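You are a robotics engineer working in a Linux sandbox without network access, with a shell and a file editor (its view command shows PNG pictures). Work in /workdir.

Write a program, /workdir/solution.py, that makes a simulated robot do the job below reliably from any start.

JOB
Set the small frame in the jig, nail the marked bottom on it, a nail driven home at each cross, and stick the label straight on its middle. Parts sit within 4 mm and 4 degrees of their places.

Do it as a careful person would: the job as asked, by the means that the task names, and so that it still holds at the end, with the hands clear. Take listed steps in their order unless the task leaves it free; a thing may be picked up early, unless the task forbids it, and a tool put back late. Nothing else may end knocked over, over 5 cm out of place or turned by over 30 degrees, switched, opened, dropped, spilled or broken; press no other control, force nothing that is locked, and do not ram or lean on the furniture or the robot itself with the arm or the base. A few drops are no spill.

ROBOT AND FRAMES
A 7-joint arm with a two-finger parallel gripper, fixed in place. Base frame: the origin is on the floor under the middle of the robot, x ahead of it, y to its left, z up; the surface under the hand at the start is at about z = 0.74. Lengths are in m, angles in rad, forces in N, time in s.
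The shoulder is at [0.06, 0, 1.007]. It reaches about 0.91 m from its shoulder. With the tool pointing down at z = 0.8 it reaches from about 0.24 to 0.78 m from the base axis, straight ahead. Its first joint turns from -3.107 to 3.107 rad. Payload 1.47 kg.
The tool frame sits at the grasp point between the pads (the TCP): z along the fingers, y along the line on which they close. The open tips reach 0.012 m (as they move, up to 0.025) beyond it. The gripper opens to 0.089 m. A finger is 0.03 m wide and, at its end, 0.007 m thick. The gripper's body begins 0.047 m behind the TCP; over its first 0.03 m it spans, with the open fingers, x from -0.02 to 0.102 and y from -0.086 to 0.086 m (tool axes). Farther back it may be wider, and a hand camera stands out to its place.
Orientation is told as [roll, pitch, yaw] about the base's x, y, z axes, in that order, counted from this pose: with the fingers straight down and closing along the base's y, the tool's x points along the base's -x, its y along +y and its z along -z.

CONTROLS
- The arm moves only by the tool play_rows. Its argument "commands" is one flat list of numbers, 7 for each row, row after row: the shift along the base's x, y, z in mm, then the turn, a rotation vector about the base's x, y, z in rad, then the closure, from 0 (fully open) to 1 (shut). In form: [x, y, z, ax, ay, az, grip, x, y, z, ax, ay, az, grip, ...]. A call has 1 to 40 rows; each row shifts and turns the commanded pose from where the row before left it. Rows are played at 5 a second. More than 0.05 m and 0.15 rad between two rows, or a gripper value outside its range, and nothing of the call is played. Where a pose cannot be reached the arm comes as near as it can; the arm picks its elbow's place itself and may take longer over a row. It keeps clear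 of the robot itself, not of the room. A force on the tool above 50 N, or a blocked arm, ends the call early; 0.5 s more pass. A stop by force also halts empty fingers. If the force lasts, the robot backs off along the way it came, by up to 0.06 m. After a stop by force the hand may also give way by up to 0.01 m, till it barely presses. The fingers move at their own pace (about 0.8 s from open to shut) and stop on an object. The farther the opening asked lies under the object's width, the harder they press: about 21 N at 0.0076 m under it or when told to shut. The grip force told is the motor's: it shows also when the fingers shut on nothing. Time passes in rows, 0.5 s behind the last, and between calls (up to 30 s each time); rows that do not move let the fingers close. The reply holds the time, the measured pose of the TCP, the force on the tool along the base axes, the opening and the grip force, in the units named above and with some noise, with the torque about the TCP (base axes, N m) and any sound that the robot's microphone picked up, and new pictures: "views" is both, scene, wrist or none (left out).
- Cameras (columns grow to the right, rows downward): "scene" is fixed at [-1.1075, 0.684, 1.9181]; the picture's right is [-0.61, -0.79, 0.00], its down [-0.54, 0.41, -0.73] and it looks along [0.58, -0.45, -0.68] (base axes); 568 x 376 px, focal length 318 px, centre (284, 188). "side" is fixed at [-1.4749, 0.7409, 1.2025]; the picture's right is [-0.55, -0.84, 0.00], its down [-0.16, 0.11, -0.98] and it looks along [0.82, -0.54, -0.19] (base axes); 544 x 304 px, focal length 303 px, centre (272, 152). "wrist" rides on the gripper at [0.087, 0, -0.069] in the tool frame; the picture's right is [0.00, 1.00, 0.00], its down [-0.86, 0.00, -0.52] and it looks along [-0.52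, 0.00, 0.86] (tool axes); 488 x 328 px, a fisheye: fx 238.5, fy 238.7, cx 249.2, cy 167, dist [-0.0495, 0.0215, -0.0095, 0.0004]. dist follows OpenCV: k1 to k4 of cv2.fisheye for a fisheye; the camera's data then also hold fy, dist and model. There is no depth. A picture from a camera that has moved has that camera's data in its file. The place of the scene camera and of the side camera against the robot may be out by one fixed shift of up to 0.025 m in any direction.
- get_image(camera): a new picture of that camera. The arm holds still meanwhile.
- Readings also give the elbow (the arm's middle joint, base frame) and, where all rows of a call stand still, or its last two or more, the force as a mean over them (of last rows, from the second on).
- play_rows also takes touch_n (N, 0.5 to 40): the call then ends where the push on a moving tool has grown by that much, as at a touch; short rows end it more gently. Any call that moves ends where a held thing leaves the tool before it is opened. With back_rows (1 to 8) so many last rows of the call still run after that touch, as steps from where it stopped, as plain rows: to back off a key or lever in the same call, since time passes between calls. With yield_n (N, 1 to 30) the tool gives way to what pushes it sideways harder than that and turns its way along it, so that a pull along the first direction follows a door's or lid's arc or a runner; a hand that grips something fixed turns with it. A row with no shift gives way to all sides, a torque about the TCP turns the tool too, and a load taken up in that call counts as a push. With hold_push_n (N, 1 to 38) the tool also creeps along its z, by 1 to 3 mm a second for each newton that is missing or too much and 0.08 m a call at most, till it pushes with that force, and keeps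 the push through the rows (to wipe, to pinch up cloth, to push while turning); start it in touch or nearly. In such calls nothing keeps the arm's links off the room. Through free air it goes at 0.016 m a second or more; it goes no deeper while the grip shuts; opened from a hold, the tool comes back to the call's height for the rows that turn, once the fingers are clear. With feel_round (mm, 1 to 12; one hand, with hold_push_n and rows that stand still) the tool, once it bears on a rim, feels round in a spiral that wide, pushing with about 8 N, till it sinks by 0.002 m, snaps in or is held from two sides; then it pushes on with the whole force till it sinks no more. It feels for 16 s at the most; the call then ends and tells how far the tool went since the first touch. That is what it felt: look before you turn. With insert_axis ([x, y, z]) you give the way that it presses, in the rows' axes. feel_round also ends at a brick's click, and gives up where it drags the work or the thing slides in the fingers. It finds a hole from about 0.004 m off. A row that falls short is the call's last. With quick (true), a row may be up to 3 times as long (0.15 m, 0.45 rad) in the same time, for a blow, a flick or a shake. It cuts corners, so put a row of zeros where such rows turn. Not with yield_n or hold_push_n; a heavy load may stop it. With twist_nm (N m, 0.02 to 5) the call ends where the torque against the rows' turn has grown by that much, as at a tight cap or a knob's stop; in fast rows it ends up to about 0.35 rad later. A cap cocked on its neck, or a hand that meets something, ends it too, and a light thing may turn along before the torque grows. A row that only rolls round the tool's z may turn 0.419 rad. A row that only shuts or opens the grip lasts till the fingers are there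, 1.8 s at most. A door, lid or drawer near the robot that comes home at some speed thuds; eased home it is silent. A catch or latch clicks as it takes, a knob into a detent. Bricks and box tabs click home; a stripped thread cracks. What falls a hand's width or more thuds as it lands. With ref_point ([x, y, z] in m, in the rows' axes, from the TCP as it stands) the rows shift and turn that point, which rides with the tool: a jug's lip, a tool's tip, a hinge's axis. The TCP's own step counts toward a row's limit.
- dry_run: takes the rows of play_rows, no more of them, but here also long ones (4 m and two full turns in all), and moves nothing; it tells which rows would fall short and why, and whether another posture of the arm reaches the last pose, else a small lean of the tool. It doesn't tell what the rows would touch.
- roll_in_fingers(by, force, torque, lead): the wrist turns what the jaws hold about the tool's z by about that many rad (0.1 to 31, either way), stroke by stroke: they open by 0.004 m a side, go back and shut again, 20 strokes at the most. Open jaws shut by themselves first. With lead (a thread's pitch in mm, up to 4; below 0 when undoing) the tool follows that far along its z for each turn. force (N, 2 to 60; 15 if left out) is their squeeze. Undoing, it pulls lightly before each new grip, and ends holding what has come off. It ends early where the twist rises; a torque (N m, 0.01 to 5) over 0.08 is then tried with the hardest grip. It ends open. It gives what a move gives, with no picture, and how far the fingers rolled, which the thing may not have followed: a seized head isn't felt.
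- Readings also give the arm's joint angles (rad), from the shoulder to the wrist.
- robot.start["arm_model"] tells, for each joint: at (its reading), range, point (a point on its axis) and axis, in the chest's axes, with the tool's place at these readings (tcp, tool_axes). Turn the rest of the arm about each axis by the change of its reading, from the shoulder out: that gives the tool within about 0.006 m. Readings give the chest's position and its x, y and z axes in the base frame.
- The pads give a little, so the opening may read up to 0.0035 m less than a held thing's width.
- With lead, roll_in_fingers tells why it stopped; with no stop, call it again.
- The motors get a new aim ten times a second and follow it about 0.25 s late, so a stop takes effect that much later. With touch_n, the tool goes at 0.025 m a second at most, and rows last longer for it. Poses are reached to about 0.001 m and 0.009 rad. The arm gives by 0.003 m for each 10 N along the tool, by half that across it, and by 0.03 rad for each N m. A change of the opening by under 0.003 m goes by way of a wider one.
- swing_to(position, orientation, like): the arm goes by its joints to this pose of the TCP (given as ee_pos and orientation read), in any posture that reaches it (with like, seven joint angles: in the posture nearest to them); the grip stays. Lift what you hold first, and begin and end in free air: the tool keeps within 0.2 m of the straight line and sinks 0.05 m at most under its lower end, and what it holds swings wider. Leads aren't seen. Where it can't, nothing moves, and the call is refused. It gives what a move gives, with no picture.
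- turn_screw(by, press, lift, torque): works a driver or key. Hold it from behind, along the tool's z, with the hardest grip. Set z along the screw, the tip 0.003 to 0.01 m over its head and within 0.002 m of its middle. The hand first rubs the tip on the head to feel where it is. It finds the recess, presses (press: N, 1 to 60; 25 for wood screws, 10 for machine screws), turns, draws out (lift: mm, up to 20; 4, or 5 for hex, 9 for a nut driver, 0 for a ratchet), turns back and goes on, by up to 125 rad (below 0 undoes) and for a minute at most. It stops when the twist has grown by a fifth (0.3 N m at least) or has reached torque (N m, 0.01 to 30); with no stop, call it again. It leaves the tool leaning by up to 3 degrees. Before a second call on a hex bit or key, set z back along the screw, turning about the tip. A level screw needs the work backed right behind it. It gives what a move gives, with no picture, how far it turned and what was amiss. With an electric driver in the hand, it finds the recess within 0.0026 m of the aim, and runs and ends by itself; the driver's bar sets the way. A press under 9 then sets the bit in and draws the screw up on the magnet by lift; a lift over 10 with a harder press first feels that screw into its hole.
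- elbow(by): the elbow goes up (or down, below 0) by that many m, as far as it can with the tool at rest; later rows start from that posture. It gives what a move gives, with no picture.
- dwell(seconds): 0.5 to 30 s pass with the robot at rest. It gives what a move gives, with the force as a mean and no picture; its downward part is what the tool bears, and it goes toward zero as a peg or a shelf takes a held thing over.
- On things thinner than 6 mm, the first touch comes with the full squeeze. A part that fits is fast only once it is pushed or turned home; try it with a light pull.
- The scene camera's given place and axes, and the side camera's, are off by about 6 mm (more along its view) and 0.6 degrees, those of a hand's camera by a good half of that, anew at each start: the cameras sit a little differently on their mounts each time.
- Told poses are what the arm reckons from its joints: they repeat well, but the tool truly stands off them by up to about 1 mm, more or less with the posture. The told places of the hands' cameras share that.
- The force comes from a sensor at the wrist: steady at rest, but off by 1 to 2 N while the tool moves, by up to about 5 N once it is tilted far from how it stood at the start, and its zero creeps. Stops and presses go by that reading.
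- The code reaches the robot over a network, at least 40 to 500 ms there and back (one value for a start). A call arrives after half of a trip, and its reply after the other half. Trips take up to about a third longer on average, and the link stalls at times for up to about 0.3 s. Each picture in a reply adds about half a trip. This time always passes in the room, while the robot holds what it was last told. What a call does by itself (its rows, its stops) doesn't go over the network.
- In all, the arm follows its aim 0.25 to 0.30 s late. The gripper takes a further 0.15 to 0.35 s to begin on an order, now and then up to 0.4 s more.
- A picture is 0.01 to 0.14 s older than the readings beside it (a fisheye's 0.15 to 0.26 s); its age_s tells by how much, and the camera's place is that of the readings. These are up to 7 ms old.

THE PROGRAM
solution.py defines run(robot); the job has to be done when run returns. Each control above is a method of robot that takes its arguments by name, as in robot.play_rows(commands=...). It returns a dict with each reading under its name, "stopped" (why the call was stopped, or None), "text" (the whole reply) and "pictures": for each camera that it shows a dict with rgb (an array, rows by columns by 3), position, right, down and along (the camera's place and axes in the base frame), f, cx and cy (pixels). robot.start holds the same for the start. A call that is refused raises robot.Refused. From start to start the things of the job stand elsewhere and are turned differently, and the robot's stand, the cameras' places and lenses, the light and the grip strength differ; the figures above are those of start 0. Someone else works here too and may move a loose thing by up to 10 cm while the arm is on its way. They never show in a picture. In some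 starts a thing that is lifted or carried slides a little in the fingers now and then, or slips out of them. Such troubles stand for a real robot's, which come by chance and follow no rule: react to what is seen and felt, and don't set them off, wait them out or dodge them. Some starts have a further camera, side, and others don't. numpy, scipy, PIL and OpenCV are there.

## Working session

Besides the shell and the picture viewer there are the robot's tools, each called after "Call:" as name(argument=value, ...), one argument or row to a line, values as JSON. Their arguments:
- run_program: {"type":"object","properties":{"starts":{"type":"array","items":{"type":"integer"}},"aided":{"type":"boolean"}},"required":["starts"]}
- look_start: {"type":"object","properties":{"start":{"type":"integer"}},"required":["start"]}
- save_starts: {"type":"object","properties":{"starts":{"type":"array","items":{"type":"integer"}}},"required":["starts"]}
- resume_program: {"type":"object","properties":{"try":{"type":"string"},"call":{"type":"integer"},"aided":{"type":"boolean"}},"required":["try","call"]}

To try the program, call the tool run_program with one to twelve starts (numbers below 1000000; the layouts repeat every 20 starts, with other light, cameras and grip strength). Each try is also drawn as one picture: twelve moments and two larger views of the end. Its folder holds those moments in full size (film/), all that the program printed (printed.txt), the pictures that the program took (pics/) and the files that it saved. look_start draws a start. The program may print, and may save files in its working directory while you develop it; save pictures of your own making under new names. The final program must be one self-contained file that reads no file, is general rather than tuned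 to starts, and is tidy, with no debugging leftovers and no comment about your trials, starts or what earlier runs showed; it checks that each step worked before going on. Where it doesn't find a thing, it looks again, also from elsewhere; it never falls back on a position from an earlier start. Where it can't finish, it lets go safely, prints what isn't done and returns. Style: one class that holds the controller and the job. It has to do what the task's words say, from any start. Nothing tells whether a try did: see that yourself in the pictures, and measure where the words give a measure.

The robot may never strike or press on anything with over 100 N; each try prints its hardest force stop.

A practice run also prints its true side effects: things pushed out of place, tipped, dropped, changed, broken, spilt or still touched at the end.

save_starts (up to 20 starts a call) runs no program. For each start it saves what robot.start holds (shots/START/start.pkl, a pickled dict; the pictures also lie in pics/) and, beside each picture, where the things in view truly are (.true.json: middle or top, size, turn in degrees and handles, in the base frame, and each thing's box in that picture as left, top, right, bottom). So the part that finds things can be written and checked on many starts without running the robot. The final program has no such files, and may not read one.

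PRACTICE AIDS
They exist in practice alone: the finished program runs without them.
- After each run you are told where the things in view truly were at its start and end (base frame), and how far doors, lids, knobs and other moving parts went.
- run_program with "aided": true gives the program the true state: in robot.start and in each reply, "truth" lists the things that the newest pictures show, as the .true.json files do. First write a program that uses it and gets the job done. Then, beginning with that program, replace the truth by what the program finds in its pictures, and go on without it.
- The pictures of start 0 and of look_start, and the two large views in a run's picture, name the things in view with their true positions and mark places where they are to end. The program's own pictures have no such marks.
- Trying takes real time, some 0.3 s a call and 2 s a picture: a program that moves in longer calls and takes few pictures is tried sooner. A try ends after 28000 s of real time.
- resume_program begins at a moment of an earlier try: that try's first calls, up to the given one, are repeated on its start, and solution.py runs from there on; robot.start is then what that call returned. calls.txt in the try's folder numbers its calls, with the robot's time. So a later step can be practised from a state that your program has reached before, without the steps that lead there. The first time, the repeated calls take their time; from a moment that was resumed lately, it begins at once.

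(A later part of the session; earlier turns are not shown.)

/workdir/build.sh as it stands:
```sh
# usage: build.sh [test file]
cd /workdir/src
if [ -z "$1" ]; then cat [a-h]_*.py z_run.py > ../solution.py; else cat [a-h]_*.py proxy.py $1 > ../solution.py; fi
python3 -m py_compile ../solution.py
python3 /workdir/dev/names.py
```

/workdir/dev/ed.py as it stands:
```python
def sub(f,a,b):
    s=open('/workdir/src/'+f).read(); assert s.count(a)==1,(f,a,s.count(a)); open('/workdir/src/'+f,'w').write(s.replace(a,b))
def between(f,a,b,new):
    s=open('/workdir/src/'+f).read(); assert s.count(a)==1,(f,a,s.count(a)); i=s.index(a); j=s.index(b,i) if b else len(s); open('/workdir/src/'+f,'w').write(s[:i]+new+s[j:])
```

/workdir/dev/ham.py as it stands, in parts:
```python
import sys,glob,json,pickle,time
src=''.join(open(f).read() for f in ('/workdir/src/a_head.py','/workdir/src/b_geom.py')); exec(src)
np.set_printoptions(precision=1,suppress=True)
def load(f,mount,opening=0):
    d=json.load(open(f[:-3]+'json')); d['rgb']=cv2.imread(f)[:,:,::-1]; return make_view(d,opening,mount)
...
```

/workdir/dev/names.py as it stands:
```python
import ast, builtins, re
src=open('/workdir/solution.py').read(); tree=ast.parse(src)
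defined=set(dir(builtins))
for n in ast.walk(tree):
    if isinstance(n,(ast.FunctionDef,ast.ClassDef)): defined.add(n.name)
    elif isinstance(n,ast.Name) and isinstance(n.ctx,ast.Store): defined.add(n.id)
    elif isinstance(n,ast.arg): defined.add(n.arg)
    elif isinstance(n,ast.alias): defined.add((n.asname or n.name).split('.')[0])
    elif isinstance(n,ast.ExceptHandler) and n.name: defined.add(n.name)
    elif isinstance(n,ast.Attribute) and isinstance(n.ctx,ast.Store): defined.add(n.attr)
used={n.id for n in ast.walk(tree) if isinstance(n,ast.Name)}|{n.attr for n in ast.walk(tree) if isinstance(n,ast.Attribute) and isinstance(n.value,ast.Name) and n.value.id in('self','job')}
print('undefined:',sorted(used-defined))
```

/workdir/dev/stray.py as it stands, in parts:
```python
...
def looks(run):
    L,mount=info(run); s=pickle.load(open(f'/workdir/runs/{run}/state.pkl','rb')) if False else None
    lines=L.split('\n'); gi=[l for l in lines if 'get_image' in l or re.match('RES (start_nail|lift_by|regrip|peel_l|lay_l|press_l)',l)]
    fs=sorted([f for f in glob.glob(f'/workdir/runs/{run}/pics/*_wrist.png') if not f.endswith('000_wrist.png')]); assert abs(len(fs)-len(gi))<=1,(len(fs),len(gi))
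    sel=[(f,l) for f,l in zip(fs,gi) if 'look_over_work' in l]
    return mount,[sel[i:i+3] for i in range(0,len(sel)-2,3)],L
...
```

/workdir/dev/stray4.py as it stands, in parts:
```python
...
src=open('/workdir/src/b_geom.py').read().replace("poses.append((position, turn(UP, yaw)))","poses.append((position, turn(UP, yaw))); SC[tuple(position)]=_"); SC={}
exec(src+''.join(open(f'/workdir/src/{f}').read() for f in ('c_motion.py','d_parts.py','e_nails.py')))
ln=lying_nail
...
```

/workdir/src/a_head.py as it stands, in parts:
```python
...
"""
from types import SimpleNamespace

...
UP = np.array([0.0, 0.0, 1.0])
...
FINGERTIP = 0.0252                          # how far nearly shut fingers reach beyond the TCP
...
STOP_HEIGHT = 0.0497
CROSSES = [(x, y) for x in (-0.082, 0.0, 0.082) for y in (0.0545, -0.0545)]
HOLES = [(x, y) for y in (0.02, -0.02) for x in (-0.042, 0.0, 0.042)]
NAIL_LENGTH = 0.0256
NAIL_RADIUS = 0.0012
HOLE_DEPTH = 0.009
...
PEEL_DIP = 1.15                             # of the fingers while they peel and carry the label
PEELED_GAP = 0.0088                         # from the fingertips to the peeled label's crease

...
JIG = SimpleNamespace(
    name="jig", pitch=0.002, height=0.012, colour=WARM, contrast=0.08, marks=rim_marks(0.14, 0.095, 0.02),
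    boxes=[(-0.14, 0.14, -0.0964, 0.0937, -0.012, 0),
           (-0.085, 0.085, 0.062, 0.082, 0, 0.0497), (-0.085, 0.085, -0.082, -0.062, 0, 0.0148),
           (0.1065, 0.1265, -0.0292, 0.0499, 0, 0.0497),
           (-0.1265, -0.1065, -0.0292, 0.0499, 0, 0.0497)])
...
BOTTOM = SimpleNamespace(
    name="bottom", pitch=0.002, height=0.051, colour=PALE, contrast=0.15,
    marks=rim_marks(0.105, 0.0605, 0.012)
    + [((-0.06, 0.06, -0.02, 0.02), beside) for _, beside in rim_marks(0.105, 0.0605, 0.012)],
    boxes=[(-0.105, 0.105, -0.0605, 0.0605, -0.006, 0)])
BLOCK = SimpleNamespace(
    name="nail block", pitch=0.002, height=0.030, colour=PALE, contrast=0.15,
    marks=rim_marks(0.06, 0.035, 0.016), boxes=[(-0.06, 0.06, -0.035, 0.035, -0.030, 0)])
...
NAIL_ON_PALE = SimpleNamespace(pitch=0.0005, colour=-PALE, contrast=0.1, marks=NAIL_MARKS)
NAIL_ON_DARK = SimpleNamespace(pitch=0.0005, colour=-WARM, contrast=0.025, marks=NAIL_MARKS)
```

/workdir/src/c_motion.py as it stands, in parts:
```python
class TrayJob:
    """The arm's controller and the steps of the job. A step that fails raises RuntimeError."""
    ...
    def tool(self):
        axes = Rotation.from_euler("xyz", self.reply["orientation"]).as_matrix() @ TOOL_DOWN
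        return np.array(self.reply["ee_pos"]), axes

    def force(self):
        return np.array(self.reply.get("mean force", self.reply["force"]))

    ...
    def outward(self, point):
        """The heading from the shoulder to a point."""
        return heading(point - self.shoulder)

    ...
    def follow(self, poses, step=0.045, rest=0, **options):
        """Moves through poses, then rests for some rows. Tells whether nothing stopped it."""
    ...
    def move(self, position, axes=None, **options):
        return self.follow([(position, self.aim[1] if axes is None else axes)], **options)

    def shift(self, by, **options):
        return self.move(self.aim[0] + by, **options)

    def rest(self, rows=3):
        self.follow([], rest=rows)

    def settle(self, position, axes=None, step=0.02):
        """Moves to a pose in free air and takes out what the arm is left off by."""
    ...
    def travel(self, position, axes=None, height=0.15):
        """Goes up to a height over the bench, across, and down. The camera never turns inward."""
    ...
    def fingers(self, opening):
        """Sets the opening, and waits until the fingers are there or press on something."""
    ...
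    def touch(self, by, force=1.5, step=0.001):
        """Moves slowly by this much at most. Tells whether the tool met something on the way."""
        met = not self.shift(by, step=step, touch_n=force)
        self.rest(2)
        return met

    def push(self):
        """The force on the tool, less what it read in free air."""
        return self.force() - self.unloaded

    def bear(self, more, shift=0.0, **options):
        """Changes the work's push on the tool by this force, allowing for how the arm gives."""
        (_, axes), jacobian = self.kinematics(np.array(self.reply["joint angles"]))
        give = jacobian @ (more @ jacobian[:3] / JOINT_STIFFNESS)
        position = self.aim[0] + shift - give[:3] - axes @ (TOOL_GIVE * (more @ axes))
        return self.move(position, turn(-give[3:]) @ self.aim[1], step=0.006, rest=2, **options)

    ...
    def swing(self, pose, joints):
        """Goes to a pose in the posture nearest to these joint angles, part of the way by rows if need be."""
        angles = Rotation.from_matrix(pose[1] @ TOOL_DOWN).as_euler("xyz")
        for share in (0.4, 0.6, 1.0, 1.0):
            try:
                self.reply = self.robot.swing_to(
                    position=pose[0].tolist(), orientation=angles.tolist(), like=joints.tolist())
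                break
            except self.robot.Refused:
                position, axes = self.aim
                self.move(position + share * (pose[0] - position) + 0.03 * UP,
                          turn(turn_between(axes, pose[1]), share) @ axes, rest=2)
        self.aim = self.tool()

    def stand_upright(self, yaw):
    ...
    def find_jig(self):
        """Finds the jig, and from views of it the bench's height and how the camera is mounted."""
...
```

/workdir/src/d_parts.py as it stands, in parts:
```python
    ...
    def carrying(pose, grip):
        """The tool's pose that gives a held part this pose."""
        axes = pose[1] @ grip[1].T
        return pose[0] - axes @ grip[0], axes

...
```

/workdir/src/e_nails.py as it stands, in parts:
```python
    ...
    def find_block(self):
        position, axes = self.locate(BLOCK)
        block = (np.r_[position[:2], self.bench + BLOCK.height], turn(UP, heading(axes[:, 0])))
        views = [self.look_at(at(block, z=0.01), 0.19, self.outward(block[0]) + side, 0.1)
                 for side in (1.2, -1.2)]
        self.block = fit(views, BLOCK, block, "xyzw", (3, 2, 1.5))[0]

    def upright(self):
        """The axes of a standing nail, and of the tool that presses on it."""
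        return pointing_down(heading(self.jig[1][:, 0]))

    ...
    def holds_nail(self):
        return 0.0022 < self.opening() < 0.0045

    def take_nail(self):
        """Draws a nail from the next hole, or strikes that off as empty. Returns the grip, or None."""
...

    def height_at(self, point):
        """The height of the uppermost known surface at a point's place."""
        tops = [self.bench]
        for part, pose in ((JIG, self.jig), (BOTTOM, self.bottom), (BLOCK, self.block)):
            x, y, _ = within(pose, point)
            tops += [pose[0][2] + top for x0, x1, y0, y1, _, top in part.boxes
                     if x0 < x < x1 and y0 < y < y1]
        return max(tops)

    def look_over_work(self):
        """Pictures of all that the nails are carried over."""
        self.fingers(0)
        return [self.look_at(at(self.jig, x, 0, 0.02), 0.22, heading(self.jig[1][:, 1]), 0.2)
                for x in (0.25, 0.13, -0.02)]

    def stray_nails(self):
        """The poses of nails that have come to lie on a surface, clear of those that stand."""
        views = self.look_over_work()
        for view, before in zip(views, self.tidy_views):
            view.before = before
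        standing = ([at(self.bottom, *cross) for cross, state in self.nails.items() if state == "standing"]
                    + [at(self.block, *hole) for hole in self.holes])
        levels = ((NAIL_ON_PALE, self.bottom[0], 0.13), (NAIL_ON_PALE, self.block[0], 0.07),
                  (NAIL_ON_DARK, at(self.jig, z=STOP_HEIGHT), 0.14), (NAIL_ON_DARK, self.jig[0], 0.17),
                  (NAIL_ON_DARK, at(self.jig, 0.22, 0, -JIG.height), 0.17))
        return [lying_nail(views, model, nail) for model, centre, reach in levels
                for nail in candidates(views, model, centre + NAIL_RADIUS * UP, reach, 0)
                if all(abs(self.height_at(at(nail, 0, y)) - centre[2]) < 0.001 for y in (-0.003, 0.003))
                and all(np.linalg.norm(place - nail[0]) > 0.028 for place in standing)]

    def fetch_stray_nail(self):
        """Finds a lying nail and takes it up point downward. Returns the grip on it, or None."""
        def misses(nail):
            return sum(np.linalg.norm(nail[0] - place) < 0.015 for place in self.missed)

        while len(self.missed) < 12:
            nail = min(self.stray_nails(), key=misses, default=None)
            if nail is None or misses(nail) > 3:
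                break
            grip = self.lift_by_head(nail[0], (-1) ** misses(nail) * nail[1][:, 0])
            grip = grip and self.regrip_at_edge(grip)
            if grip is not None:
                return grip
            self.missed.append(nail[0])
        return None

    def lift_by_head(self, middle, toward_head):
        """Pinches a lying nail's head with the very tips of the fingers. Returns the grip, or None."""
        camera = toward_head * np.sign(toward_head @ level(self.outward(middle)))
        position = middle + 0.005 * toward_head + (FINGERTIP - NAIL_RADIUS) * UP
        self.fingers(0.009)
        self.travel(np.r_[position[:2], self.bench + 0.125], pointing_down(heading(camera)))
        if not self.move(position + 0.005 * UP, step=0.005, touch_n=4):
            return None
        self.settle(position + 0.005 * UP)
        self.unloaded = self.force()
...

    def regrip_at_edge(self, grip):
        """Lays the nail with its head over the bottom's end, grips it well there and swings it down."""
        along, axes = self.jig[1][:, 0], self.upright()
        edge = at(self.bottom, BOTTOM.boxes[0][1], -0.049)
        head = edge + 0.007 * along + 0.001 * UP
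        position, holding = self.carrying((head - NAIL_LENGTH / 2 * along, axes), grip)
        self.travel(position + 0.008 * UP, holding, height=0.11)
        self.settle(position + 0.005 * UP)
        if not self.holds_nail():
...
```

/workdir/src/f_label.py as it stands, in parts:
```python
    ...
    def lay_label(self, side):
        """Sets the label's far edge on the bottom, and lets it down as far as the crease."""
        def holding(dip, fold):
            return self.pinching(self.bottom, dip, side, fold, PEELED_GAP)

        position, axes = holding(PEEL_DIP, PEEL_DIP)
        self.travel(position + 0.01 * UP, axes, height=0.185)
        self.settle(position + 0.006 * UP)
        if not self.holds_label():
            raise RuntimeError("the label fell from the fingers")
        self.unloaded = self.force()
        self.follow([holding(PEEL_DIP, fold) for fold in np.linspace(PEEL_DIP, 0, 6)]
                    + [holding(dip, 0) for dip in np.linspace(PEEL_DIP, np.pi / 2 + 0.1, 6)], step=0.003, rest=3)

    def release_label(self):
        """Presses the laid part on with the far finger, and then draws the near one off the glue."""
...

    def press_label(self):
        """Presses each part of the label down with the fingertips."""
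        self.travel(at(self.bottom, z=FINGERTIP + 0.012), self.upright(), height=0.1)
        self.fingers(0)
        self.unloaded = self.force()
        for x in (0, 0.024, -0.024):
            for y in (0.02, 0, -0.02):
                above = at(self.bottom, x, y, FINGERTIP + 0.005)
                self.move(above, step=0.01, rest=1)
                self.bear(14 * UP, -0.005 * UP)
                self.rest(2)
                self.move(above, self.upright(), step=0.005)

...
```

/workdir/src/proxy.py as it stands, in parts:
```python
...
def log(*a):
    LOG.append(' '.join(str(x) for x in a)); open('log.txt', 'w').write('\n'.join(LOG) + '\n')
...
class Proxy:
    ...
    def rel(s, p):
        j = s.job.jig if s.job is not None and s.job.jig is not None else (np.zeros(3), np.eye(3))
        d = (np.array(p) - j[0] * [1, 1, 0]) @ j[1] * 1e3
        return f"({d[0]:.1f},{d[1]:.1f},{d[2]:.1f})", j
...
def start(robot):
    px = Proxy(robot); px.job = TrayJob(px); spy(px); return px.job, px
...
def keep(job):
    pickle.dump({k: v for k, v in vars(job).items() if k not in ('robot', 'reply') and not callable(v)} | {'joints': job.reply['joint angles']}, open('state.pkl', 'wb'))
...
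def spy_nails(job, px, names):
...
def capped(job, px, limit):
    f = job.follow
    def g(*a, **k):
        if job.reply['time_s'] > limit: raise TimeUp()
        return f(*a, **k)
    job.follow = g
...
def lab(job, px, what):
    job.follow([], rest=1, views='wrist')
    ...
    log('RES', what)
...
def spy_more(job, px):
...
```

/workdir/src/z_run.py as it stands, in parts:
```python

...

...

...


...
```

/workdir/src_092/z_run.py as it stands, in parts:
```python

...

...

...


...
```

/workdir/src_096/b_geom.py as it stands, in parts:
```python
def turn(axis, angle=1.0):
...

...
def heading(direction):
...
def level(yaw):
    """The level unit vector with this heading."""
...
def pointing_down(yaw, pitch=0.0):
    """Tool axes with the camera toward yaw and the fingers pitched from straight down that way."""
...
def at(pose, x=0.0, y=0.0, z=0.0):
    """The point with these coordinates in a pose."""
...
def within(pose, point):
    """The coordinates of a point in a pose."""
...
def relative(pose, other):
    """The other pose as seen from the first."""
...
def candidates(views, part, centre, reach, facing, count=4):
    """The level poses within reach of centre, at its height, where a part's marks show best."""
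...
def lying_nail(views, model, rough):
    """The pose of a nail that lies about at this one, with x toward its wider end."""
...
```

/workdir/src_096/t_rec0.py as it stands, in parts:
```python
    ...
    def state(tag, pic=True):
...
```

```bash
cd /workdir; for f in runs/097*/log.txt; do echo "== ${f:9:9} $(grep 'RES parts\|DONE\|TROUBLE' $f | sed 's/RES //' | tr '\n' ';') fr:$(grep 'RES   take_frame' $f | awk '{printf substr($3,1,1)}') bo:$(grep 'RES   carry_bottom' $f | awk '{printf substr($3,1,1)}') sn:$(grep 'RES start_nail' $f | awk '{printf substr($7,1,1)}') pr:$(grep -c 'RES   press_on' $f)"; grep "RES peel_label\|RES press_label" $f | sed 's/RES //; s/marked //; s/paper //' | cut -c1-110; done; echo; grep RES runs/097_start1040/log.txt | cut -c1-140
```

```text
== start1030 parts 110 213.5;DONE nails 702 1165.4;DONE label 810 1349.6; fr:T bo:T sn:TTTTTT pr:7
peel_label -1 | bottom (2.0,-0.7,801.0) y-0 t0 | label (280.7,119.4,857.0) y-5 t40
press_label None | bottom (1.3,0.0,801.0) y-0 t0 | label (1.3,0.0,804.0) y-0 t0
== start1031 parts 111 192.1;DONE nails 734 1041.7;DONE label 839 1199.1; fr:T bo:T sn:TTTTTT pr:7
peel_label 1 | bottom (0.8,0.0,801.0) y-0 t0 | label (279.9,90.6,855.0) y-28 t46
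press_label None | bottom (-0.2,0.0,801.0) y-0 t0 | label (-0.2,0.0,804.0) y-0 t0
== start1032 parts 112 208.8;DONE nails 841 1332.8;DONE label 950 1523.2; fr:T bo:T sn:TTTTTT pr:7
peel_label 1 | bottom (-0.3,-0.5,801.0) y0 t0 | label (237.1,124.2,857.0) y-27 t37
press_label None | bottom (-1.0,0.2,801.0) y0 t0 | label (-1.8,0.9,804.0) y0 t0
== start1033 parts 123 234.9;DONE nails 864 1373.9;DONE label 971 1557.0; fr:FT bo:T sn:TTTTTT pr:7
peel_label -1 | bottom (1.9,-1.0,801.0) y0 t0 | label (301.0,55.1,857.0) y-9 t40
press_label None | bottom (1.9,-1.0,801.0) y0 t0 | label (1.2,-0.3,804.0) y-1 t0
== start1034 parts 111 221.1;DONE nails 836 1394.9;DONE label 944 1581.8; fr:T bo:T sn:TTTTTT pr:7
peel_label -1 | bottom (2.6,-0.2,801.0) y0 t0 | label (299.6,125.7,859.0) y-10 t32
press_label None | bottom (1.9,0.5,801.0) y0 t0 | label (1.2,1.2,804.0) y0 t0
== start1035 parts 137 242.3;DONE nails 763 1099.9;DONE label 881 1282.2; fr:FT bo:T sn:TTTTTT pr:7
peel_label 1 | bottom (1.6,-0.1,801.0) y-0 t0 | label (276.6,30.3,851.0) y-13 t69
press_label None | bottom (1.6,0.9,801.0) y-0 t0 | label (0.6,-0.1,804.0) y-0 t0
== start1036 parts 109 186.3;DONE nails 763 1096.8;DONE label 879 1274.5; fr:T bo:T sn:TTTTTT pr:7
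peel_label -1 | bottom (1.4,-1.3,801.0) y-0 t0 | label (324.6,68.4,859.0) y-10 t32
press_label None | bottom (2.1,-0.6,801.0) y-0 t0 | label (1.4,0.1,804.0) y-0 t0
== start1037 parts 109 220.0;DONE nails 692 1192.1;DONE label 806 1394.9; fr:T bo:T sn:TTTTTT pr:7
peel_label -1 | bottom (-0.1,-0.1,801.0) y0 t0 | label (250.1,48.4,857.0) y-14 t39
press_label None | bottom (0.6,0.6,801.0) y0 t0 | label (-1.5,1.3,804.0) y0 t0
== start1038 parts 112 206.6;DONE nails 810 1242.2;DONE label 918 1415.7; fr:T bo:T sn:TTTTTT pr:7
peel_label -1 | bottom (1.1,-1.4,801.0) y0 t0 | label (317.1,74.5,856.0) y15 t42
press_label None | bottom (0.4,-0.6,801.0) y0 t0 | label (0.4,-0.6,804.0) y4 t0
== start1039 parts 109 189.5;DONE nails 715 1034.0;DONE label 826 1207.4; fr:T bo:T sn:TTTTTT pr:7
peel_label 1 | bottom (0.4,-1.9,801.0) y1 t0 | label (251.4,110.5,859.0) y-21 t34
press_label None | bottom (0.4,-1.9,801.0) y1 t0 | label (0.4,-1.9,804.0) y1 t0
== start1040 parts 110 198.8;TROUBLE RuntimeError('not every cross has a nail driven home'); fr:T bo:T sn:TTFTTT pr:6
== start1041 parts 113 246.3;DONE nails 760 1442.3;DONE label 863 1647.3; fr:T bo:T sn:TTTTTT pr:7
peel_label -1 | bottom (1.2,0.4,801.0) y-0 t0 | label (337.1,131.2,857.0) y22 t42
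press_label None | bottom (1.2,0.4,801.0) y-0 t0 | label (2.6,1.8,804.0) y-0 t0

RES   take_frame True
RES   carry_bottom True
RES parts 110 198.8
RES start_nail 64 calls t326 -> True w12.0 g0 None
RES start_nail 62 calls t425 -> True w12.0 g0 None
RES start_nail 3 calls t442 -> False w0.0 g23 None
RES   stray_nails ['(-103.3,-75.8,752.4) y-108.0 t0.0', '(185.4,25.2,740.4) y6.0 t0.0']
RES lift_by_head 18 calls t484 -> None w0.0 g22 None
RES   stray_nails ['(-104.0,-76.3,752.4) y-111.0 t0.0', '(186.0,25.1,740.4) y3.0 t0.0']
RES lift_by_head 5 calls t511 -> None w8.1 g0 (183.9,25.3,741.0) t88 [0.739, 0.744] hand[-6.6  0.2 46.1]
RES   stray_nails ['(-105.0,-81.0,752.4) y69.0 t0.0', '(185.9,25.2,740.4) y6.0 t0.0']
RES lift_by_head 18 calls t554 -> None w0.0 g22 None
RES   stray_nails ['(-103.7,-79.6,752.4) y72.0 t0.0', '(184.9,25.2,740.4) y6.0 t0.0']
RES lift_by_head 5 calls t582 -> None w8.1 g0 (183.9,25.3,741.0) t88 [0.739, 0.744] hand[ 4.2  0.9 45.9]
RES   stray_nails ['(-103.4,-76.3,752.4) y-108.0 t0.0', '(184.9,25.2,740.4) y6.0 t0.0']
RES lift_by_head 18 calls t627 -> None w0.0 g22 None
RES   stray_nails ['(-103.2,-76.3,752.4) y-111.0 t0.0', '(185.4,25.0,740.4) y6.0 t0.0']
RES lift_by_head 5 calls t654 -> None w8.1 g0 (183.9,25.3,741.0) t88 [0.739, 0.744] hand[-7.4 -0.2 45.9]
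RES   stray_nails ['(-103.6,-76.0,752.4) y-108.0 t0.0', '(185.4,25.2,740.4) y3.0 t0.0']
RES lift_by_head 5 calls t680 -> None w8.1 g0 (-84.1,-54.6,810.0) t2 [0.797, 0.823] hand[21.3 11.8 18.8]
RES   stray_nails ['(-103.2,-76.3,752.4) y-111.0 t0.0', '(184.9,24.9,740.4) y6.0 t0.0']
RES lift_by_head 5 calls t707 -> None w8.1 g0 (183.9,25.3,741.0) t88 [0.739, 0.744] hand[ 3.6 -0.1 45.6]
RES   stray_nails ['(-103.6,-76.0,752.4) y-108.0 t0.0', '(185.4,25.2,740.4) y3.0 t0.0']
RES   stray_nails ['(184.5,24.9,740.4) y6.0 t0.0']
RES start_nail 39 calls t824 -> True w12.0 g0 None
RES start_nail 44 calls t897 -> True w12.0 g0 None
RES start_nail 68 calls t1004 -> True w12.0 g0 None
RES   stray_nails ['(-104.2,-80.2,752.4) y72.0 t0.0', '(185.4,25.2,740.4) y3.0 t0.0']
RES   press_on [870.6 853.2]
RES   press_on [870.7 853.1]
RES   press_on [871.8 853. ]
RES   press_on [872.5 853.1]
RES   press_on [870.3 852.9]
RES   press_on [852.4 852.4]
RES   stray_nails ['(85.7,73.6,752.4) y177.0 t0.0', '(184.5,25.0,740.4) y3.0 t0.0']
RES lift_by_head 5 calls t1453 -> None w8.1 g1 None
RES   stray_nails ['(184.9,25.2,740.4) y6.0 t0.0']
RES   stray_nails ['(184.9,25.2,740.4) y6.0 t0.0']
RES   stray_nails ['(85.9,73.4,752.4) y174.0 t0.0', '(184.9,25.1,740.4) y6.0 t0.0']
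RES lift_by_head 5 calls t1506 -> None w8.1 g1 None
RES   stray_nails ['(84.4,73.6,752.4) y174.0 t0.0', '(184.9,25.2,740.4) y6.0 t0.0']
RES lift_by_head 5 calls t1532 -> None w8.1 g0 None
RES   stray_nails ['(84.2,73.7,752.4) y177.0 t0.0', '(184.9,25.2,740.4) y6.0 t0.0']
RES lift_by_head 5 calls t1558 -> None w8.1 g0 None
RES TROUBLE RuntimeError('not every cross has a nail driven home')
```

```bash
cd /workdir; grep "RES peel_label\|RES lay_label\|released\|RES press_label" runs/097_start1038/log.txt | cut -c1-140; grep "lay_label<\|release_label" runs/097_start1038/log.txt | cut -c1-100; grep -B60 "RES peel_label" runs/097_start1038/log.txt | grep -v "  fit\|  search" | tail -42 | cut -c1-90 | sed 's/<g//' | awk 'NR<12 || NR>34'; for f in runs/09[357]*/log.txt; do grep "RES press_label" $f | sed 's/.*bottom [^ ]* \(y[-0-9]*\).*label [^ ]* \(y[-0-9]*\).*/\1\/\2/' | tr '\n' ' '; done
```

```text
RES peel_label -1 | marked bottom (1.1,-1.4,801.0) y0 t0 | paper label (317.1,74.5,856.0) y15 t42
RES lay_label None | marked bottom (-0.3,-1.4,801.0) y0 t0 | paper label (1.1,8.5,815.0) y0 t0
RES released | marked bottom (0.4,-0.6,801.0) y0 t0 | paper label (1.1,-1.4,804.0) y4 t0
RES press_label None | marked bottom (0.4,-0.6,801.0) y0 t0 | paper label (0.4,-0.6,804.0) y4 t0
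859 lay_label<stick_label t1324 T(1.2,-1.1,879.2) F(-0.8,0.2,-0.6) w0.4 g24
860 lay_label<stick_label t1325 T(0.8,-0.6,876.1) F(-0.4,-0.2,-0.1) w0.4 g24
861 lay_label<stick_label t1333 T(0.7,-8.0,835.8) F(-0.4,-0.4,0.1) w0.4 g24
863 release_label<stick_label t1336 T(0.7,-7.3,835.9) F(-0.4,-0.3,-0.2) w4.8 g0 q[ 0.97  0.43 -0.09 
864 release_label<stick_label t1337 T(0.7,-7.3,836.0) F(-0.3,-0.4,-0.2) w4.8 g0
865 touch<release_label t1338 T(0.7,-7.5,832.1) F(-0.5,-0.8,-0.2) w4.8 g0 q[ 0.97  0.43 -0.08  1.86 
866 touch<release_label t1339 T(0.7,-7.2,832.5) F(-0.6,-0.7,-0.1) w4.8 g0
867 release_label<stick_label t1341 T(0.9,-8.1,829.2) F(-1.0,-0.2,8.1) w4.8 g0
868 release_label<stick_label t1342 T(0.9,-7.5,829.0) F(-1.0,0.1,12.3) w4.8 g0
869 release_label<stick_label t1344 T(0.9,-7.8,829.1) F(0.1,-0.4,14.4) w4.0 g2
870 release_label<stick_label t1345 T(1.0,-9.2,831.8) F(-0.5,-0.5,-0.2) w4.8 g1
871 release_label<stick_label t1347 T(1.1,-9.1,830.8) F(-0.4,-0.7,0.5) w26.0 g0
872 release_label<stick_label t1348 T(1.1,-9.1,830.8) F(-0.4,-0.7,0.5) w26.0 g0
873 release_label<stick_label t1350 T(1.2,-38.9,831.1) F(-0.5,-0.6,-0.1) w26.0 g0
RES   release_label None
818 locate<stick_label get_image  | frame(0.4,-0.6,775.0) y0 t0 | bottom(1.1,-1.4,801.0) y
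819 stand_upright<find_label t1256 T(59.7,-39.4,944.1) F(-0.7,-0.1,0.0) w0.0 g21
820 stand_upright<find_label t1257 T(59.8,-85.2,1038.8) F(-0.4,-0.0,0.2) w0.0 g21 q[ 0.74 
821 find_label<stick_label t1258 T(59.6,-85.1,1038.4) F(-0.7,-0.3,0.0) w0.0 g21
822 find_label<stick_label t1259 T(59.6,-85.2,1038.4) F(-0.8,-0.4,0.1) w0.0 g22
823 locate<find_label t1262 T(228.7,35.5,929.3) F(-0.4,0.4,-0.0) w0.0 g22
824 locate<find_label get_image  | frame(0.4,-0.6,775.0) y0 t0 | bottom(1.1,-1.4,801.0) y0
825 locate<find_label t1265 T(324.0,-1.5,929.9) F(-0.3,-0.4,-0.1) w0.0 g22
826 locate<find_label get_image  | frame(0.4,-0.6,775.0) y0 t0 | bottom(1.1,-1.4,801.0) y0
827 peel_label<stick_label t1267 T(324.0,-1.6,929.9) F(-0.8,-0.1,0.0) w26.0 g0
828 peel_label<stick_label t1268 T(324.0,-1.6,929.9) F(-0.8,-0.1,0.0) w26.0 g0
852 peel_label<stick_label t1310 T(316.2,82.0,844.2) F(0.1,3.9,-6.1) w0.4 g24
853 peel_label<stick_label t1312 T(316.5,81.2,846.7) F(-0.3,-0.4,-0.2) w0.4 g24
854 peel_label<stick_label t1314 T(316.5,81.2,846.7) F(-0.4,-0.5,-0.3) w0.4 g24
855 peel_label<stick_label t1316 T(316.8,80.0,847.7) F(-0.5,-0.2,-0.4) w0.4 g24
856 peel_label<stick_label t1317 T(316.7,80.0,848.9) F(-0.4,-0.2,-0.3) w0.4 g24
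857 peel_label<stick_label t1320 T(323.5,50.9,889.0) F(-0.6,-0.4,-0.0) w0.4 g23
858 lab<stick_label t1321 T(323.5,50.9,888.9) F(-0.5,-0.4,-0.1) w0.4 g23
RES peel_label -1 | marked bottom (1.1,-1.4,801.0) y0 t0 | paper label (317.1,74.5,856.0) 
y-0/y-0 y-0/y-0 y-0/y-0 y-0/y-0 y0/y0 y-0/y-0 y-0/y-0 y1/y232 y-0/y-0 y-0/y-1 y-0/y-0 y0/y0 y-0/y-0 y-0/y-0 y0/y0 y0/y0 y0/y0 y-0/y-0 y0/y0 y-0/y-0 y0/y0 y-0/y-0 y-0/y-0 y0/y0 y0/y-1 y0/y0 y-0/y-0 y-0/y-0 y0/y0 y0/y4 y1/y1 y-0/y-0 
```

```bash
cd /workdir; grep "^86[35] " runs/097_start1038/log.txt | cut -c130-330; cat > src/t_x.py <<'E'
def run(robot):
    job, px = start(robot); s = pickle.load(open('/workdir/runs/097_start1038/state.pkl', 'rb')); s.pop('joints'); s.pop('aim'); vars(job).update(s)
    job.closure = 1.0; job.unloaded = job.jig[1] @ [-0.4, -0.2, -0.1]
    for name in ('fingers', 'touch', 'bear', 'shift'):
        def wrap(f, name):
            def g(*a, **k):
                top = sys._getframe(1).f_code.co_name == 'release_label'
                r = f(*a, **k)
                if top: lab(job, px, f'{name} F{np.round(job.push() @ job.bottom[1], 1)}')
                return r
            return g
        setattr(job, name, wrap(getattr(job, name), name))
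    job.release_label()
E
bash build.sh t_x.py
```

```text
ped in row 1: the held thing left the tool; the commanded pose is now the measured one
 row 4: the force on the tool changed by as much as was asked; the commanded pose now lies on the row's line, as far alo
undefined: []
```

Call:
resume_program(
  try="097_start1038",
  call=862,
  aided=true,
)

```text
start 1038: the program ran to its end; ended at 1360 s after 19 calls; force stops 0; side effects: none; picture: runs/098_start1038/film.png
truly, at the start (base frame, m): small frame middle [0.068, 0.608, 0.763], turned -53.0 degrees; marked bottom middle [0.225, 0.677, 0.788], turned -45.0 degrees; paper label middle [0.688, 0.277, 0.816], turned -30.0 degrees; peen hammer middle [0.506, 0.099, 0.788], turned -45.0 degrees
truly, at the end (base frame, m): small frame middle [0.394, 0.422, 0.775], turned -45.0 degrees; marked bottom middle [0.394, 0.422, 0.801], turned -45.0 degrees; wire nail middle [0.49, 0.402, 0.792], turned -45.0 degrees; wire nail middle [0.413, 0.324, 0.792], turned -45.0 degrees; paper label middle [0.395, 0.422, 0.804], turned -44.0 degrees; peen hammer middle [0.506, 0.099, 0.788], turned -45.0 degrees; leaflet middle [0.559, 0.664, 0.873], turned -31.0 degrees; label feeder middle [0.715, 0.323, 0.777], turned -31.0 degrees
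```

```bash
cd /workdir; grep -v "lab<" runs/098_start1038/log.txt | sed 's/marked //; s/paper //; s/ q\[[^]]*\] stopped in row/ STOP/' | cut -c1-130
```

```text
1 release_label t1336 T(0.5,-8.3,835.8) F(-0.4,-0.4,-0.2) w4.8 g0 STOP 1: the held thing left the tool; the commanded pose is now 
2 release_label t1337 T(0.5,-8.3,835.8) F(-0.4,-0.5,-0.2) w4.8 g0
RES fingers F[ 0.  -0.3 -0.2] | bottom (0.4,-0.6,801.0) y0 t0 | label (0.4,9.3,814.0) y1 t0
4 touch<release_label t1340 T(0.9,-7.8,829.5) F(-0.8,-0.7,1.2) w4.8 g0 STOP 7: the force on the tool changed by as much as was ask
5 touch<release_label t1341 T(0.9,-7.8,829.5) F(-1.2,-0.7,1.1) w4.8 g0
RES touch F[-0.8 -0.5  1.2] | bottom (0.4,-0.6,801.0) y0 t0 | label (0.4,9.3,814.0) y1 t0
7 release_label t1344 T(0.8,-6.9,829.2) F(-1.4,0.4,10.3) w4.8 g0
RES bear F[-1.   0.6 10.4] | bottom (0.4,-0.6,801.0) y0 t0 | label (0.4,9.3,814.0) y1 t0
9 release_label t1346 T(0.8,-6.7,829.1) F(-1.1,1.3,12.9) w4.8 g0
RES bear F[-0.7  1.5 13. ] | bottom (-0.3,-1.4,801.0) y0 t0 | label (0.4,9.3,814.0) y1 t0
11 release_label t1348 T(0.8,-6.7,829.1) F(-1.6,1.4,13.3) w4.8 g0
RES bear F[-1.2  1.6 13.4] | bottom (0.4,-0.6,801.0) y0 t0 | label (0.4,9.3,814.0) y1 t0
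13 release_label t1351 T(-0.2,-8.1,830.4) F(-0.6,-0.7,0.1) w4.8 g0
RES bear F[-0.2 -0.5  0.2] | bottom (0.4,-0.6,801.0) y0 t0 | label (0.4,9.3,814.0) y1 t0
15 release_label t1354 T(-0.2,-8.0,830.9) F(-0.5,-1.0,0.7) w26.0 g0
16 release_label t1355 T(-0.2,-8.0,830.9) F(-0.6,-1.1,1.3) w26.0 g0
RES fingers F[-0.2 -0.9  1.4] | bottom (0.4,-0.6,801.0) y0 t0 | label (1.1,4.3,813.0) y1 t0
18 release_label t1359 T(-0.5,-37.6,831.0) F(-0.5,-0.8,0.0) w26.0 g0
RES shift F[-0.1 -0.6  0.1] | bottom (0.4,-0.6,801.0) y0 t0 | label (1.1,0.1,804.0) y1 t0
```

```bash
cd /workdir; python3 - <<'E'
exec(open('dev/ed.py').read())
between('f_label.py','        self.follow([holding(PEEL_DIP, fold)','    def press_label','''        folds = [holding(PEEL_DIP, fold) for fold in np.linspace(PEEL_DIP, 0, 6)]
        self.follow(folds + [holding(dip, 0) for dip in np.linspace(PEEL_DIP, PRESS_DIP, 6)],
                    step=0.003, rest=3)

    def release_label(self):
        """Presses the laid part on with the far finger, and then draws the near one off the glue."""
        away = self.bottom[1][:, 1]
        self.fingers(0.012)
        self.shift(0.0055 * (np.sin(PRESS_DIP) * away + np.cos(PRESS_DIP) * UP), step=0.002, rest=2)
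        self.touch(-0.008 * UP, 2)
        for _ in range(3):
            self.bear((12 - self.push()[2]) * UP)
        self.bear(-self.push(), 0.004 * UP)
        self.fingers(0.026)
        self.shift(-0.04 * away, step=0.003)

''')
sub('a_head.py','PEELED_GAP =','PRESS_DIP = 1.79                            # of the fingers while they let go of it\nPEELED_GAP =')
sub('t_x.py','    job.release_label()','''    job.aim = job.tool(); ax = turn(job.jig[1][:, 0], -0.12) @ job.aim[1]; c = at(job.aim, z=FINGERTIP + PEELED_GAP)
    job.move(c - (FINGERTIP + PEELED_GAP) * ax[:, 2], ax, step=0.003, rest=3); lab(job, px, f'dip {np.arctan2(-ax[2, 2], ax[:, 2] @ job.jig[1][:, 1]):.2f}')
    job.release_label()''')
E
bash build.sh t_x.py
```

```text
undefined: []
```

Call:
resume_program(
  try="097_start1038",
  call=862,
  aided=true,
)

```text
start 1038: the program ran to its end; ended at 1366 s after 23 calls; force stops 0; side effects: none; picture: runs/099_start1038/film.png
truly, at the start (base frame, m): small frame middle [0.068, 0.608, 0.763], turned -53.0 degrees; marked bottom middle [0.225, 0.677, 0.788], turned -45.0 degrees; paper label middle [0.688, 0.277, 0.816], turned -30.0 degrees; peen hammer middle [0.506, 0.099, 0.788], turned -45.0 degrees
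truly, at the end (base frame, m): small frame middle [0.394, 0.422, 0.775], turned -45.0 degrees; marked bottom middle [0.394, 0.422, 0.801], turned -45.0 degrees; wire nail middle [0.49, 0.402, 0.792], turned -45.0 degrees; wire nail middle [0.413, 0.324, 0.792], turned -45.0 degrees; wire nail middle [0.432, 0.459, 0.792], turned -45.0 degrees; paper label middle [0.396, 0.422, 0.804], turned -45.0 degrees; peen hammer middle [0.506, 0.099, 0.788], turned -45.0 degrees; leaflet middle [0.559, 0.664, 0.873], turned -31.0 degrees; label feeder middle [0.715, 0.323, 0.777], turned -31.0 degrees
```

```bash
cd /workdir; grep -v "lab<" runs/099_start1038/log.txt | sed 's/marked //; s/paper //; s/ q\[[^]]*\] stopped in row/ STOP/' | cut -c1-110; grep -n "seam\|0.018\|0.017" src/t_seam.py | head -5 | cut -c1-200
```

```text
1  t1336 T(1.2,-3.1,835.2) F(-0.5,-0.3,0.1) w0.4 g24
2 lab t1337 T(1.2,-3.1,835.2) F(-0.7,0.5,-0.3) w0.4 g24
RES dip 1.79 | bottom (0.4,-0.6,801.0) y0 t0 | label (1.8,10.7,814.0) y0 t0
3 release_label t1338 T(1.2,-3.2,835.2) F(-0.7,-0.2,-0.1) w12.0 g0
4 release_label t1340 T(1.2,-3.1,835.2) F(-0.6,-0.5,0.1) w12.0 g0
RES fingers F[-0.2 -0.3  0.2] | bottom (0.4,-0.6,801.0) y0 t0 | label (1.8,9.3,814.0) y0 t0
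6 release_label t1342 T(1.2,2.5,834.2) F(-0.6,-0.6,0.1) w12.0 g1
RES shift F[-0.2 -0.4  0.2] | bottom (0.4,-0.6,801.0) y0 t0 | label (1.8,10.7,814.0) y0 t0
8 touch<release_label t1345 T(1.3,2.4,831.2) F(-0.6,-0.8,0.8) w12.0 g0 STOP 6: the force on the tool changed b
9 touch<release_label t1346 T(1.3,2.5,831.2) F(-0.5,-1.0,0.5) w12.0 g0
RES touch F[-0.1 -0.8  0.6] | bottom (0.4,-0.6,801.0) y0 t0 | label (1.8,10.7,814.0) y0 t0
11 release_label t1349 T(1.2,2.7,830.8) F(0.0,0.8,8.7) w12.0 g0
RES bear F[0.4 1.  8.8] | bottom (0.4,-0.6,801.0) y0 t0 | label (1.8,10.7,814.0) y0 t0
13 release_label t1351 T(0.9,3.0,830.4) F(-0.1,1.2,10.3) w12.0 g0
RES bear F[ 0.3  1.4 10.4] | bottom (0.4,-0.6,801.0) y0 t0 | label (1.8,10.7,813.0) y0 t0
15 release_label t1354 T(1.0,2.7,830.4) F(-0.2,1.8,11.6) w12.0 g0
RES bear F[ 0.2  2.  11.7] | bottom (-0.3,-1.4,801.0) y0 t0 | label (1.8,10.7,813.0) y0 t0
17 release_label t1356 T(1.4,1.5,832.2) F(-0.7,-0.6,-0.1) w12.0 g0
RES bear F[-0.3 -0.4  0. ] | bottom (0.4,-0.6,801.0) y0 t0 | label (1.8,10.7,814.0) y0 t0
19 release_label t1359 T(1.3,1.5,832.6) F(-0.9,-0.8,0.5) w26.0 g0
20 release_label t1360 T(1.3,1.5,832.6) F(-1.0,-1.0,1.1) w26.0 g0
RES fingers F[-0.6 -0.8  1.2] | bottom (0.4,-0.6,801.0) y0 t0 | label (1.1,8.5,814.0) y0 t0
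22 release_label t1364 T(0.6,-38.0,832.7) F(-0.8,-0.0,-0.2) w26.0 g0
RES shift F[-0.4  0.2 -0.1] | bottom (0.4,-0.6,801.0) y0 t0 | label (1.8,0.8,804.0) y0 t0
4:    blk = (at(job.jig, 0.2453, -0.025, 0.018), job.jig[1])
```

```bash
cd /workdir; python3 - <<'E'
exec(open('dev/ed.py').read())
sub('f_label.py','''        for _ in range(3):
            self.bear((12 - self.push()[2]) * UP)
        self.bear(-self.push(), 0.004 * UP)
''','''        position, axes = self.aim
        for _ in range(3):
            self.bear((12 - self.push()[2]) * UP)
        self.move(position + 0.005 * UP, axes, step=0.004)
''')
between('e_nails.py','    def height_at(self','    def look_over_work','''    def in_solid(self, points):
        """Which of the points lie in the bench, the jig, the tray, the block or a standing nail."""
        def box(top, x=0.004, y=0.004):
            u, v, z = within(self.jig, top)
            return u - x, u + x, v - y, v + y, -1, z

        boxes = JIG.boxes + [box(at(self.jig, z=-JIG.height), 1, 1)]
        boxes += [box(pose[0], *part.boxes[0][1:4:2])
                  for part, pose in ((BOTTOM, self.bottom), (BLOCK, self.block))]
        boxes += [box(at(self.block, *hole, NAIL_LENGTH - HOLE_DEPTH)) for hole in self.holes]
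        boxes += [box(at(self.bottom, *cross, NAIL_LENGTH - 0.004))
                  for cross, state in self.nails.items() if state == "standing"]
        low, high = np.reshape(boxes, (-1, 3, 2)).T.swapaxes(1, 2)
        local = within(self.jig, np.array(points))[:, None]
        return ((low < local) & (local < high)).all(2).any(1)

    def across(self, point, direction):
        """The yaw for the camera, away from the robot, with the fingers closing across a direction."""
        return heading(direction * np.sign(direction @ level(self.outward(point))))

    def has_room(self, point, direction, opening):
        """Whether the hand stays clear with its fingertips at a point, closing across a direction."""
        x, y, z = np.mgrid[-1:1:8j, -1:1:20j, 0.002:0.065:0.004].reshape(3, -1)
        fingers = np.c_[0.0165 * x, y * (opening / 2 + 0.008 + 0.48 * z), z]
        body = np.mgrid[-0.02:0.105:0.007, -0.05:0.05:0.007, 0.07:0.07:1j].reshape(3, -1).T
        axes = turn(UP, self.across(point, direction))
        return not self.in_solid(point + np.vstack([fingers, body]) @ axes.T).any()

''')
between('e_nails.py','    def stray_nails(self','    def regrip_at_edge','''    def stray_nails(self):
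        """The poses of nails that have come to lie on a surface."""
        views = self.look_over_work()
        for view, before in zip(views, self.tidy_views):
            view.before = before

        def in_view(nail):
            eye = min((view.pose[0] for view in views), key=lambda eye: np.linalg.norm(eye - nail[0]))
            beside = [at(nail, 0, y) for y in (-0.003, 0.003)]
            return (self.in_solid(beside - 0.0025 * UP).all() and not self.in_solid(beside).all()
                    and not self.in_solid(np.linspace(nail[0], eye, 100)).any())

        levels = ((NAIL_ON_PALE, self.bottom[0], 0.13), (NAIL_ON_PALE, self.block[0], 0.07),
                  (NAIL_ON_DARK, at(self.jig, z=STOP_HEIGHT), 0.14), (NAIL_ON_DARK, self.jig[0], 0.17),
                  (NAIL_ON_DARK, at(self.jig, 0.22, 0, -JIG.height), 0.17))
        return [lying_nail(views, model, nail) for model, centre, reach in levels
                for nail in candidates(views, model, centre + NAIL_RADIUS * UP, reach, 0, 8)
                if in_view(nail)]

    def fetch_stray_nail(self):
        """Finds a lying nail and takes it up point downward. Returns the grip on it, or None."""
        def misses(nail):
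            return sum(np.linalg.norm(nail[0] - place) < 0.015 for place in self.missed)

        while len(self.missed) < 16:
            nails = [nail for nail in self.stray_nails()
                     if misses(nail) < 5 and (self.lies_open(nail) or self.way_out(nail))]
            if not nails:
                break
            nail = min(nails, key=misses)
            if self.lies_open(nail):
                grip = self.lift_by_head(nail[0], nail[1][:, 0] * (-1 if misses(nail) % 3 == 1 else 1))
                grip = grip and self.regrip_at_edge(grip)
                if grip is not None:
                    return grip
            else:
                self.drag_out(*self.way_out(nail))
            self.missed.append(nail[0])
        return None

    def lies_open(self, nail, opening=0.009):
        return all(self.has_room(at(nail, x), nail[1][:, 0], opening) for x in (-0.005, 0.005))

    def way_out(self, nail):
        """A place and direction for the fingertips, and a drag along the nail that frees it, or None."""
        for length, sign in product(np.arange(0.02, 0.13, 0.015), (1, -1)):
            drag = sign * length * nail[1][:, 0]
            if self.lies_open((nail[0] + drag, nail[1]), 0.025):
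                for aside, side in product(np.arange(0, 0.015, 0.002), np.arange(4) * np.pi / 2):
                    direction = self.jig[1] @ level(side)
                    start = nail[0] + aside * direction
                    if all(self.has_room(point, direction, 0)
                           for point in np.linspace(start, start + drag, 5)):
                        return start, direction, drag
        return None

    def set_tips_down(self, point, direction):
        """Rests the fingertips lightly where a nail lies. Tells whether they got there."""
        position = point + (FINGERTIP + 0.005) * UP
        self.travel(np.r_[point[:2], self.bench + 0.125], pointing_down(self.across(point, direction)))
        if not self.move(position, step=0.005, touch_n=4):
            return False
        self.settle(position)
        self.unloaded = self.force()
        self.touch(-0.01 * UP)
        for _ in range(3):
            self.bear((2.5 - self.push()[2]) * UP)
        return True

    def drag_out(self, start, direction, drag):
        """Slides a nail into the open under the shut fingertips."""
        if self.set_tips_down(start, direction):
            self.shift(drag, step=0.003, hold_push_n=4)
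            self.aim = self.tool()
            self.shift(0.01 * UP, step=0.003)

    def lift_by_head(self, middle, toward_head):
        """Pinches a lying nail's head with the very tips of the fingers. Returns the grip, or None."""
        self.fingers(0.009)
        if not self.set_tips_down(middle + 0.005 * toward_head, toward_head):
            return None
        self.fingers(0)
        grip = relative(self.tool(), (middle, pointing_down(heading(toward_head))))
        if self.holds_nail():
            self.shift(0.005 * UP, step=0.002, rest=3)
        if not self.holds_nail():
            self.fingers(0.009)
            self.shift(0.02 * UP)
            return None
        return grip

''')
sub('a_head.py','from types import','from itertools import product\nfrom types import')
E
cat > src/t_drop.py <<'E'
def run(robot):
    job, px = start(robot); capped(job, px, 480); spy_more(job, px)
    spy_nails(job, px, ('lift_by_head',))
    d0 = job.drag_out
    def drag(s, d, g):
        d0(s, d, g); log('RES drag 0 0 0 0', f"{px.rel(s)[0]}d{np.round(d @ job.jig[1])[:2].astype(int)}by{np.round(g @ job.jig[1] * 1e3)[:2].astype(int)}".replace(' ', ','))
    job.drag_out = drag; job.regrip_at_edge = lambda grip: grip
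    rng = np.random.default_rng(int(abs(robot.start['ee_pos'][1]) * 1e6))
    try:
        job.find_jig(); job.bottom = (at(job.jig, z=0.052), job.jig[1]); job.find_block(); job.tidy_views = job.look_over_work(); keep(job); log('RES parts', px.n, job.reply['time_s'])
        for k in range(6):
            grip = job.take_nail()
            if grip is None: continue
            job.holes.pop(0)
            x, y = [(-0.07, rng.uniform(-0.04, 0.04)), (rng.uniform(-0.06, 0.04), 0.045), (rng.uniform(-0.06, 0.04), -0.045), (-0.1, rng.uniform(-0.05, 0.05))][rng.integers(4)]
            job.travel(*job.carrying((at(job.block, x, y, 0.035), job.upright()), grip), height=0.12); job.fingers(0.009); job.rest(3); job.missed = []
            log('RES DROP', px.n)
            if job.fetch_stray_nail() is not None:
                job.travel(at(job.jig, 0, 0, 0.035), job.upright(), height=0.12); job.fingers(0.009); job.rest(2)
    except (Trouble, TimeUp) as e: log('RES TROUBLE', repr(e))
E
bash build.sh t_drop.py
cat > dev/stray5.py <<'E'
exec(open('/workdir/dev/stray.py').read().split("if __name__=='__main__':\n    rows")[0])
exec(''.join(open(f'/workdir/src/{f}').read() for f in ('c_motion.py','d_parts.py','e_nails.py')))
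def show(job,n):
    t=time.time(); o=job.lies_open(n); w=None if o else job.way_out(n)
    print('   ',within(job.jig,n[0])*1e3+[0,0,752],f'y{np.degrees(heading(job.jig[1].T@n[1][:,0])):.0f}',o,w and (within(job.jig,w[0])[:2]*1e3,(w[1]@job.jig[1])[:2],(w[2]@job.jig[1])[:2]*1e3),f'{time.time()-t:.1f}s')
run='097_start1040'; mount,sets,L=looks(run); job=TrayJob.__new__(TrayJob); vars(job).update(pickle.load(open(f'/workdir/runs/{run}/state.pkl','rb')))
job.block=(at(job.jig,0.2453,-0.025,0.018),job.jig[1]); job.tidy_views=[load(f,mount) for f,_ in sets[0]]
for k,holes,nails in ((1,HOLES[2:],{c:'standing' for c in CROSSES[:2]}),(len(sets)-1,[],{})):
    job.holes,job.nails=holes,nails; job.look_over_work=lambda:[load(f,mount) for f,_ in sets[k]]; print(k)
    for n in job.stray_nails(): show(job,n)
for u,v,z,y in ((254,-71,741,0),(254,-71,741,80),(169,8,741,138),(157,27,741,90),(133,-54,753,20),(133,10,753,90),(146,0,741,90),(50,-88,753,0),(178,-20,741,88)):
    show(job,(at(job.jig,u/1e3,v/1e3,z/1e3-0.7518),job.jig[1]@turn(UP,np.radians(y))))
E
time python3 dev/stray5.py
```

```text
undefined: []
1
    [109.6 -56.8 753.2] y81 False None 0.2s
    [ 250.5 -159.2  741.2] y3 True None 0.0s
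    [143.5  81.7 741.2] y-87 False (array([157.5,  81.7]), array([ 1., -0.]), array([-1.8, 35. ])) 0.1s
    [ 215.7 -160.   741.2] y180 True None 0.0s
    [ 205.3 -164.4  741.2] y-120 True None 0.0s
    [143.3   1.8 741.2] y81 False (array([157.3,   1.8]), array([ 1., -0.]), array([ 19.6, 123.5])) 0.1s
    [143.5  31.6 741.2] y81 False (array([157.5,  31.6]), array([ 1., -0.]), array([14.9, 93.8])) 0.1s
17
    [-34.5 -11.9 805. ] y-105 True None 0.0s
    [-17.6  37.4 805. ] y69 True None 0.0s
    [-24.9  12.8 805. ] y-102 True None 0.0s
    [-20.4  25.7 805. ] y-99 True None 0.0s
    [-30.7  -3.2 805. ] y57 True None 0.0s
    [-35. -29. 805.] y105 True None 0.0s
    [-60.8 -85.9 753.2] y-66 False (array([-60.8, -99.9]), array([ 0., -1.]), array([ 14.2, -32. ])) 0.0s
    [239.8  14.1 741.2] y-3 False None 0.1s
    [143.3 -30.1 741.2] y-81 False (array([157.3, -30.1]), array([ 1., -0.]), array([ 14.8, -93.8])) 0.0s
    [317.1 -43.9 741.2] y87 False (array([323.1, -43.9]), array([ 1., -0.]), array([ -2.6, -49.9])) 0.0s
    [143.1  25.  741.2] y-81 False None 0.1s
    [281.   13.9 741.2] y180 False (array([281. ,  27.9]), array([-0.,  1.]), array([50., -0.])) 0.0s
    [143.6  60.6 741.2] y-81 False None 0.2s
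    [143.3 -83.2 741.2] y-84 False (array([157.3, -83.2]), array([ 1., -0.]), array([  3.7, -34.8])) 0.0s
    [143.2  45.3 741.2] y81 False (array([157.2,  45.3]), array([ 1., -0.]), array([12.5, 79. ])) 0.0s
    [254.  -71.  741.2] y-0 False (array([254., -77.]), array([ 0., -1.]), array([80., -0.])) 0.0s
    [254.  -71.  741.2] y80 False (array([254., -77.]), array([ 0., -1.]), array([ -3.5, -19.7])) 0.0s
    [169.    8.  741.2] y138 False None 0.0s
    [157.   27.  741.2] y90 False (array([157.,  27.]), array([ 1., -0.]), array([ 0., 95.])) 0.0s
    [133.  -54.  753.2] y20 False None 0.0s
    [133.   10.  753.2] y90 False (array([143.,  10.]), array([ 1., -0.]), array([-0., 80.])) 0.0s
    [146.   -0.  741.2] y90 False (array([158.,  -0.]), array([ 1., -0.]), array([  0., 125.])) 0.0s
    [ 50.  -88.  753.2] y-0 False (array([  50., -100.]), array([ 0., -1.]), array([80., -0.])) 0.0s
    [178.  -20.  741.2] y88 False (array([166., -20.]), array([-1.,  0.]), array([ 2.3, 65. ])) 0.0s
real	0m9.164s
user	0m9.243s
sys	0m0.286s
```

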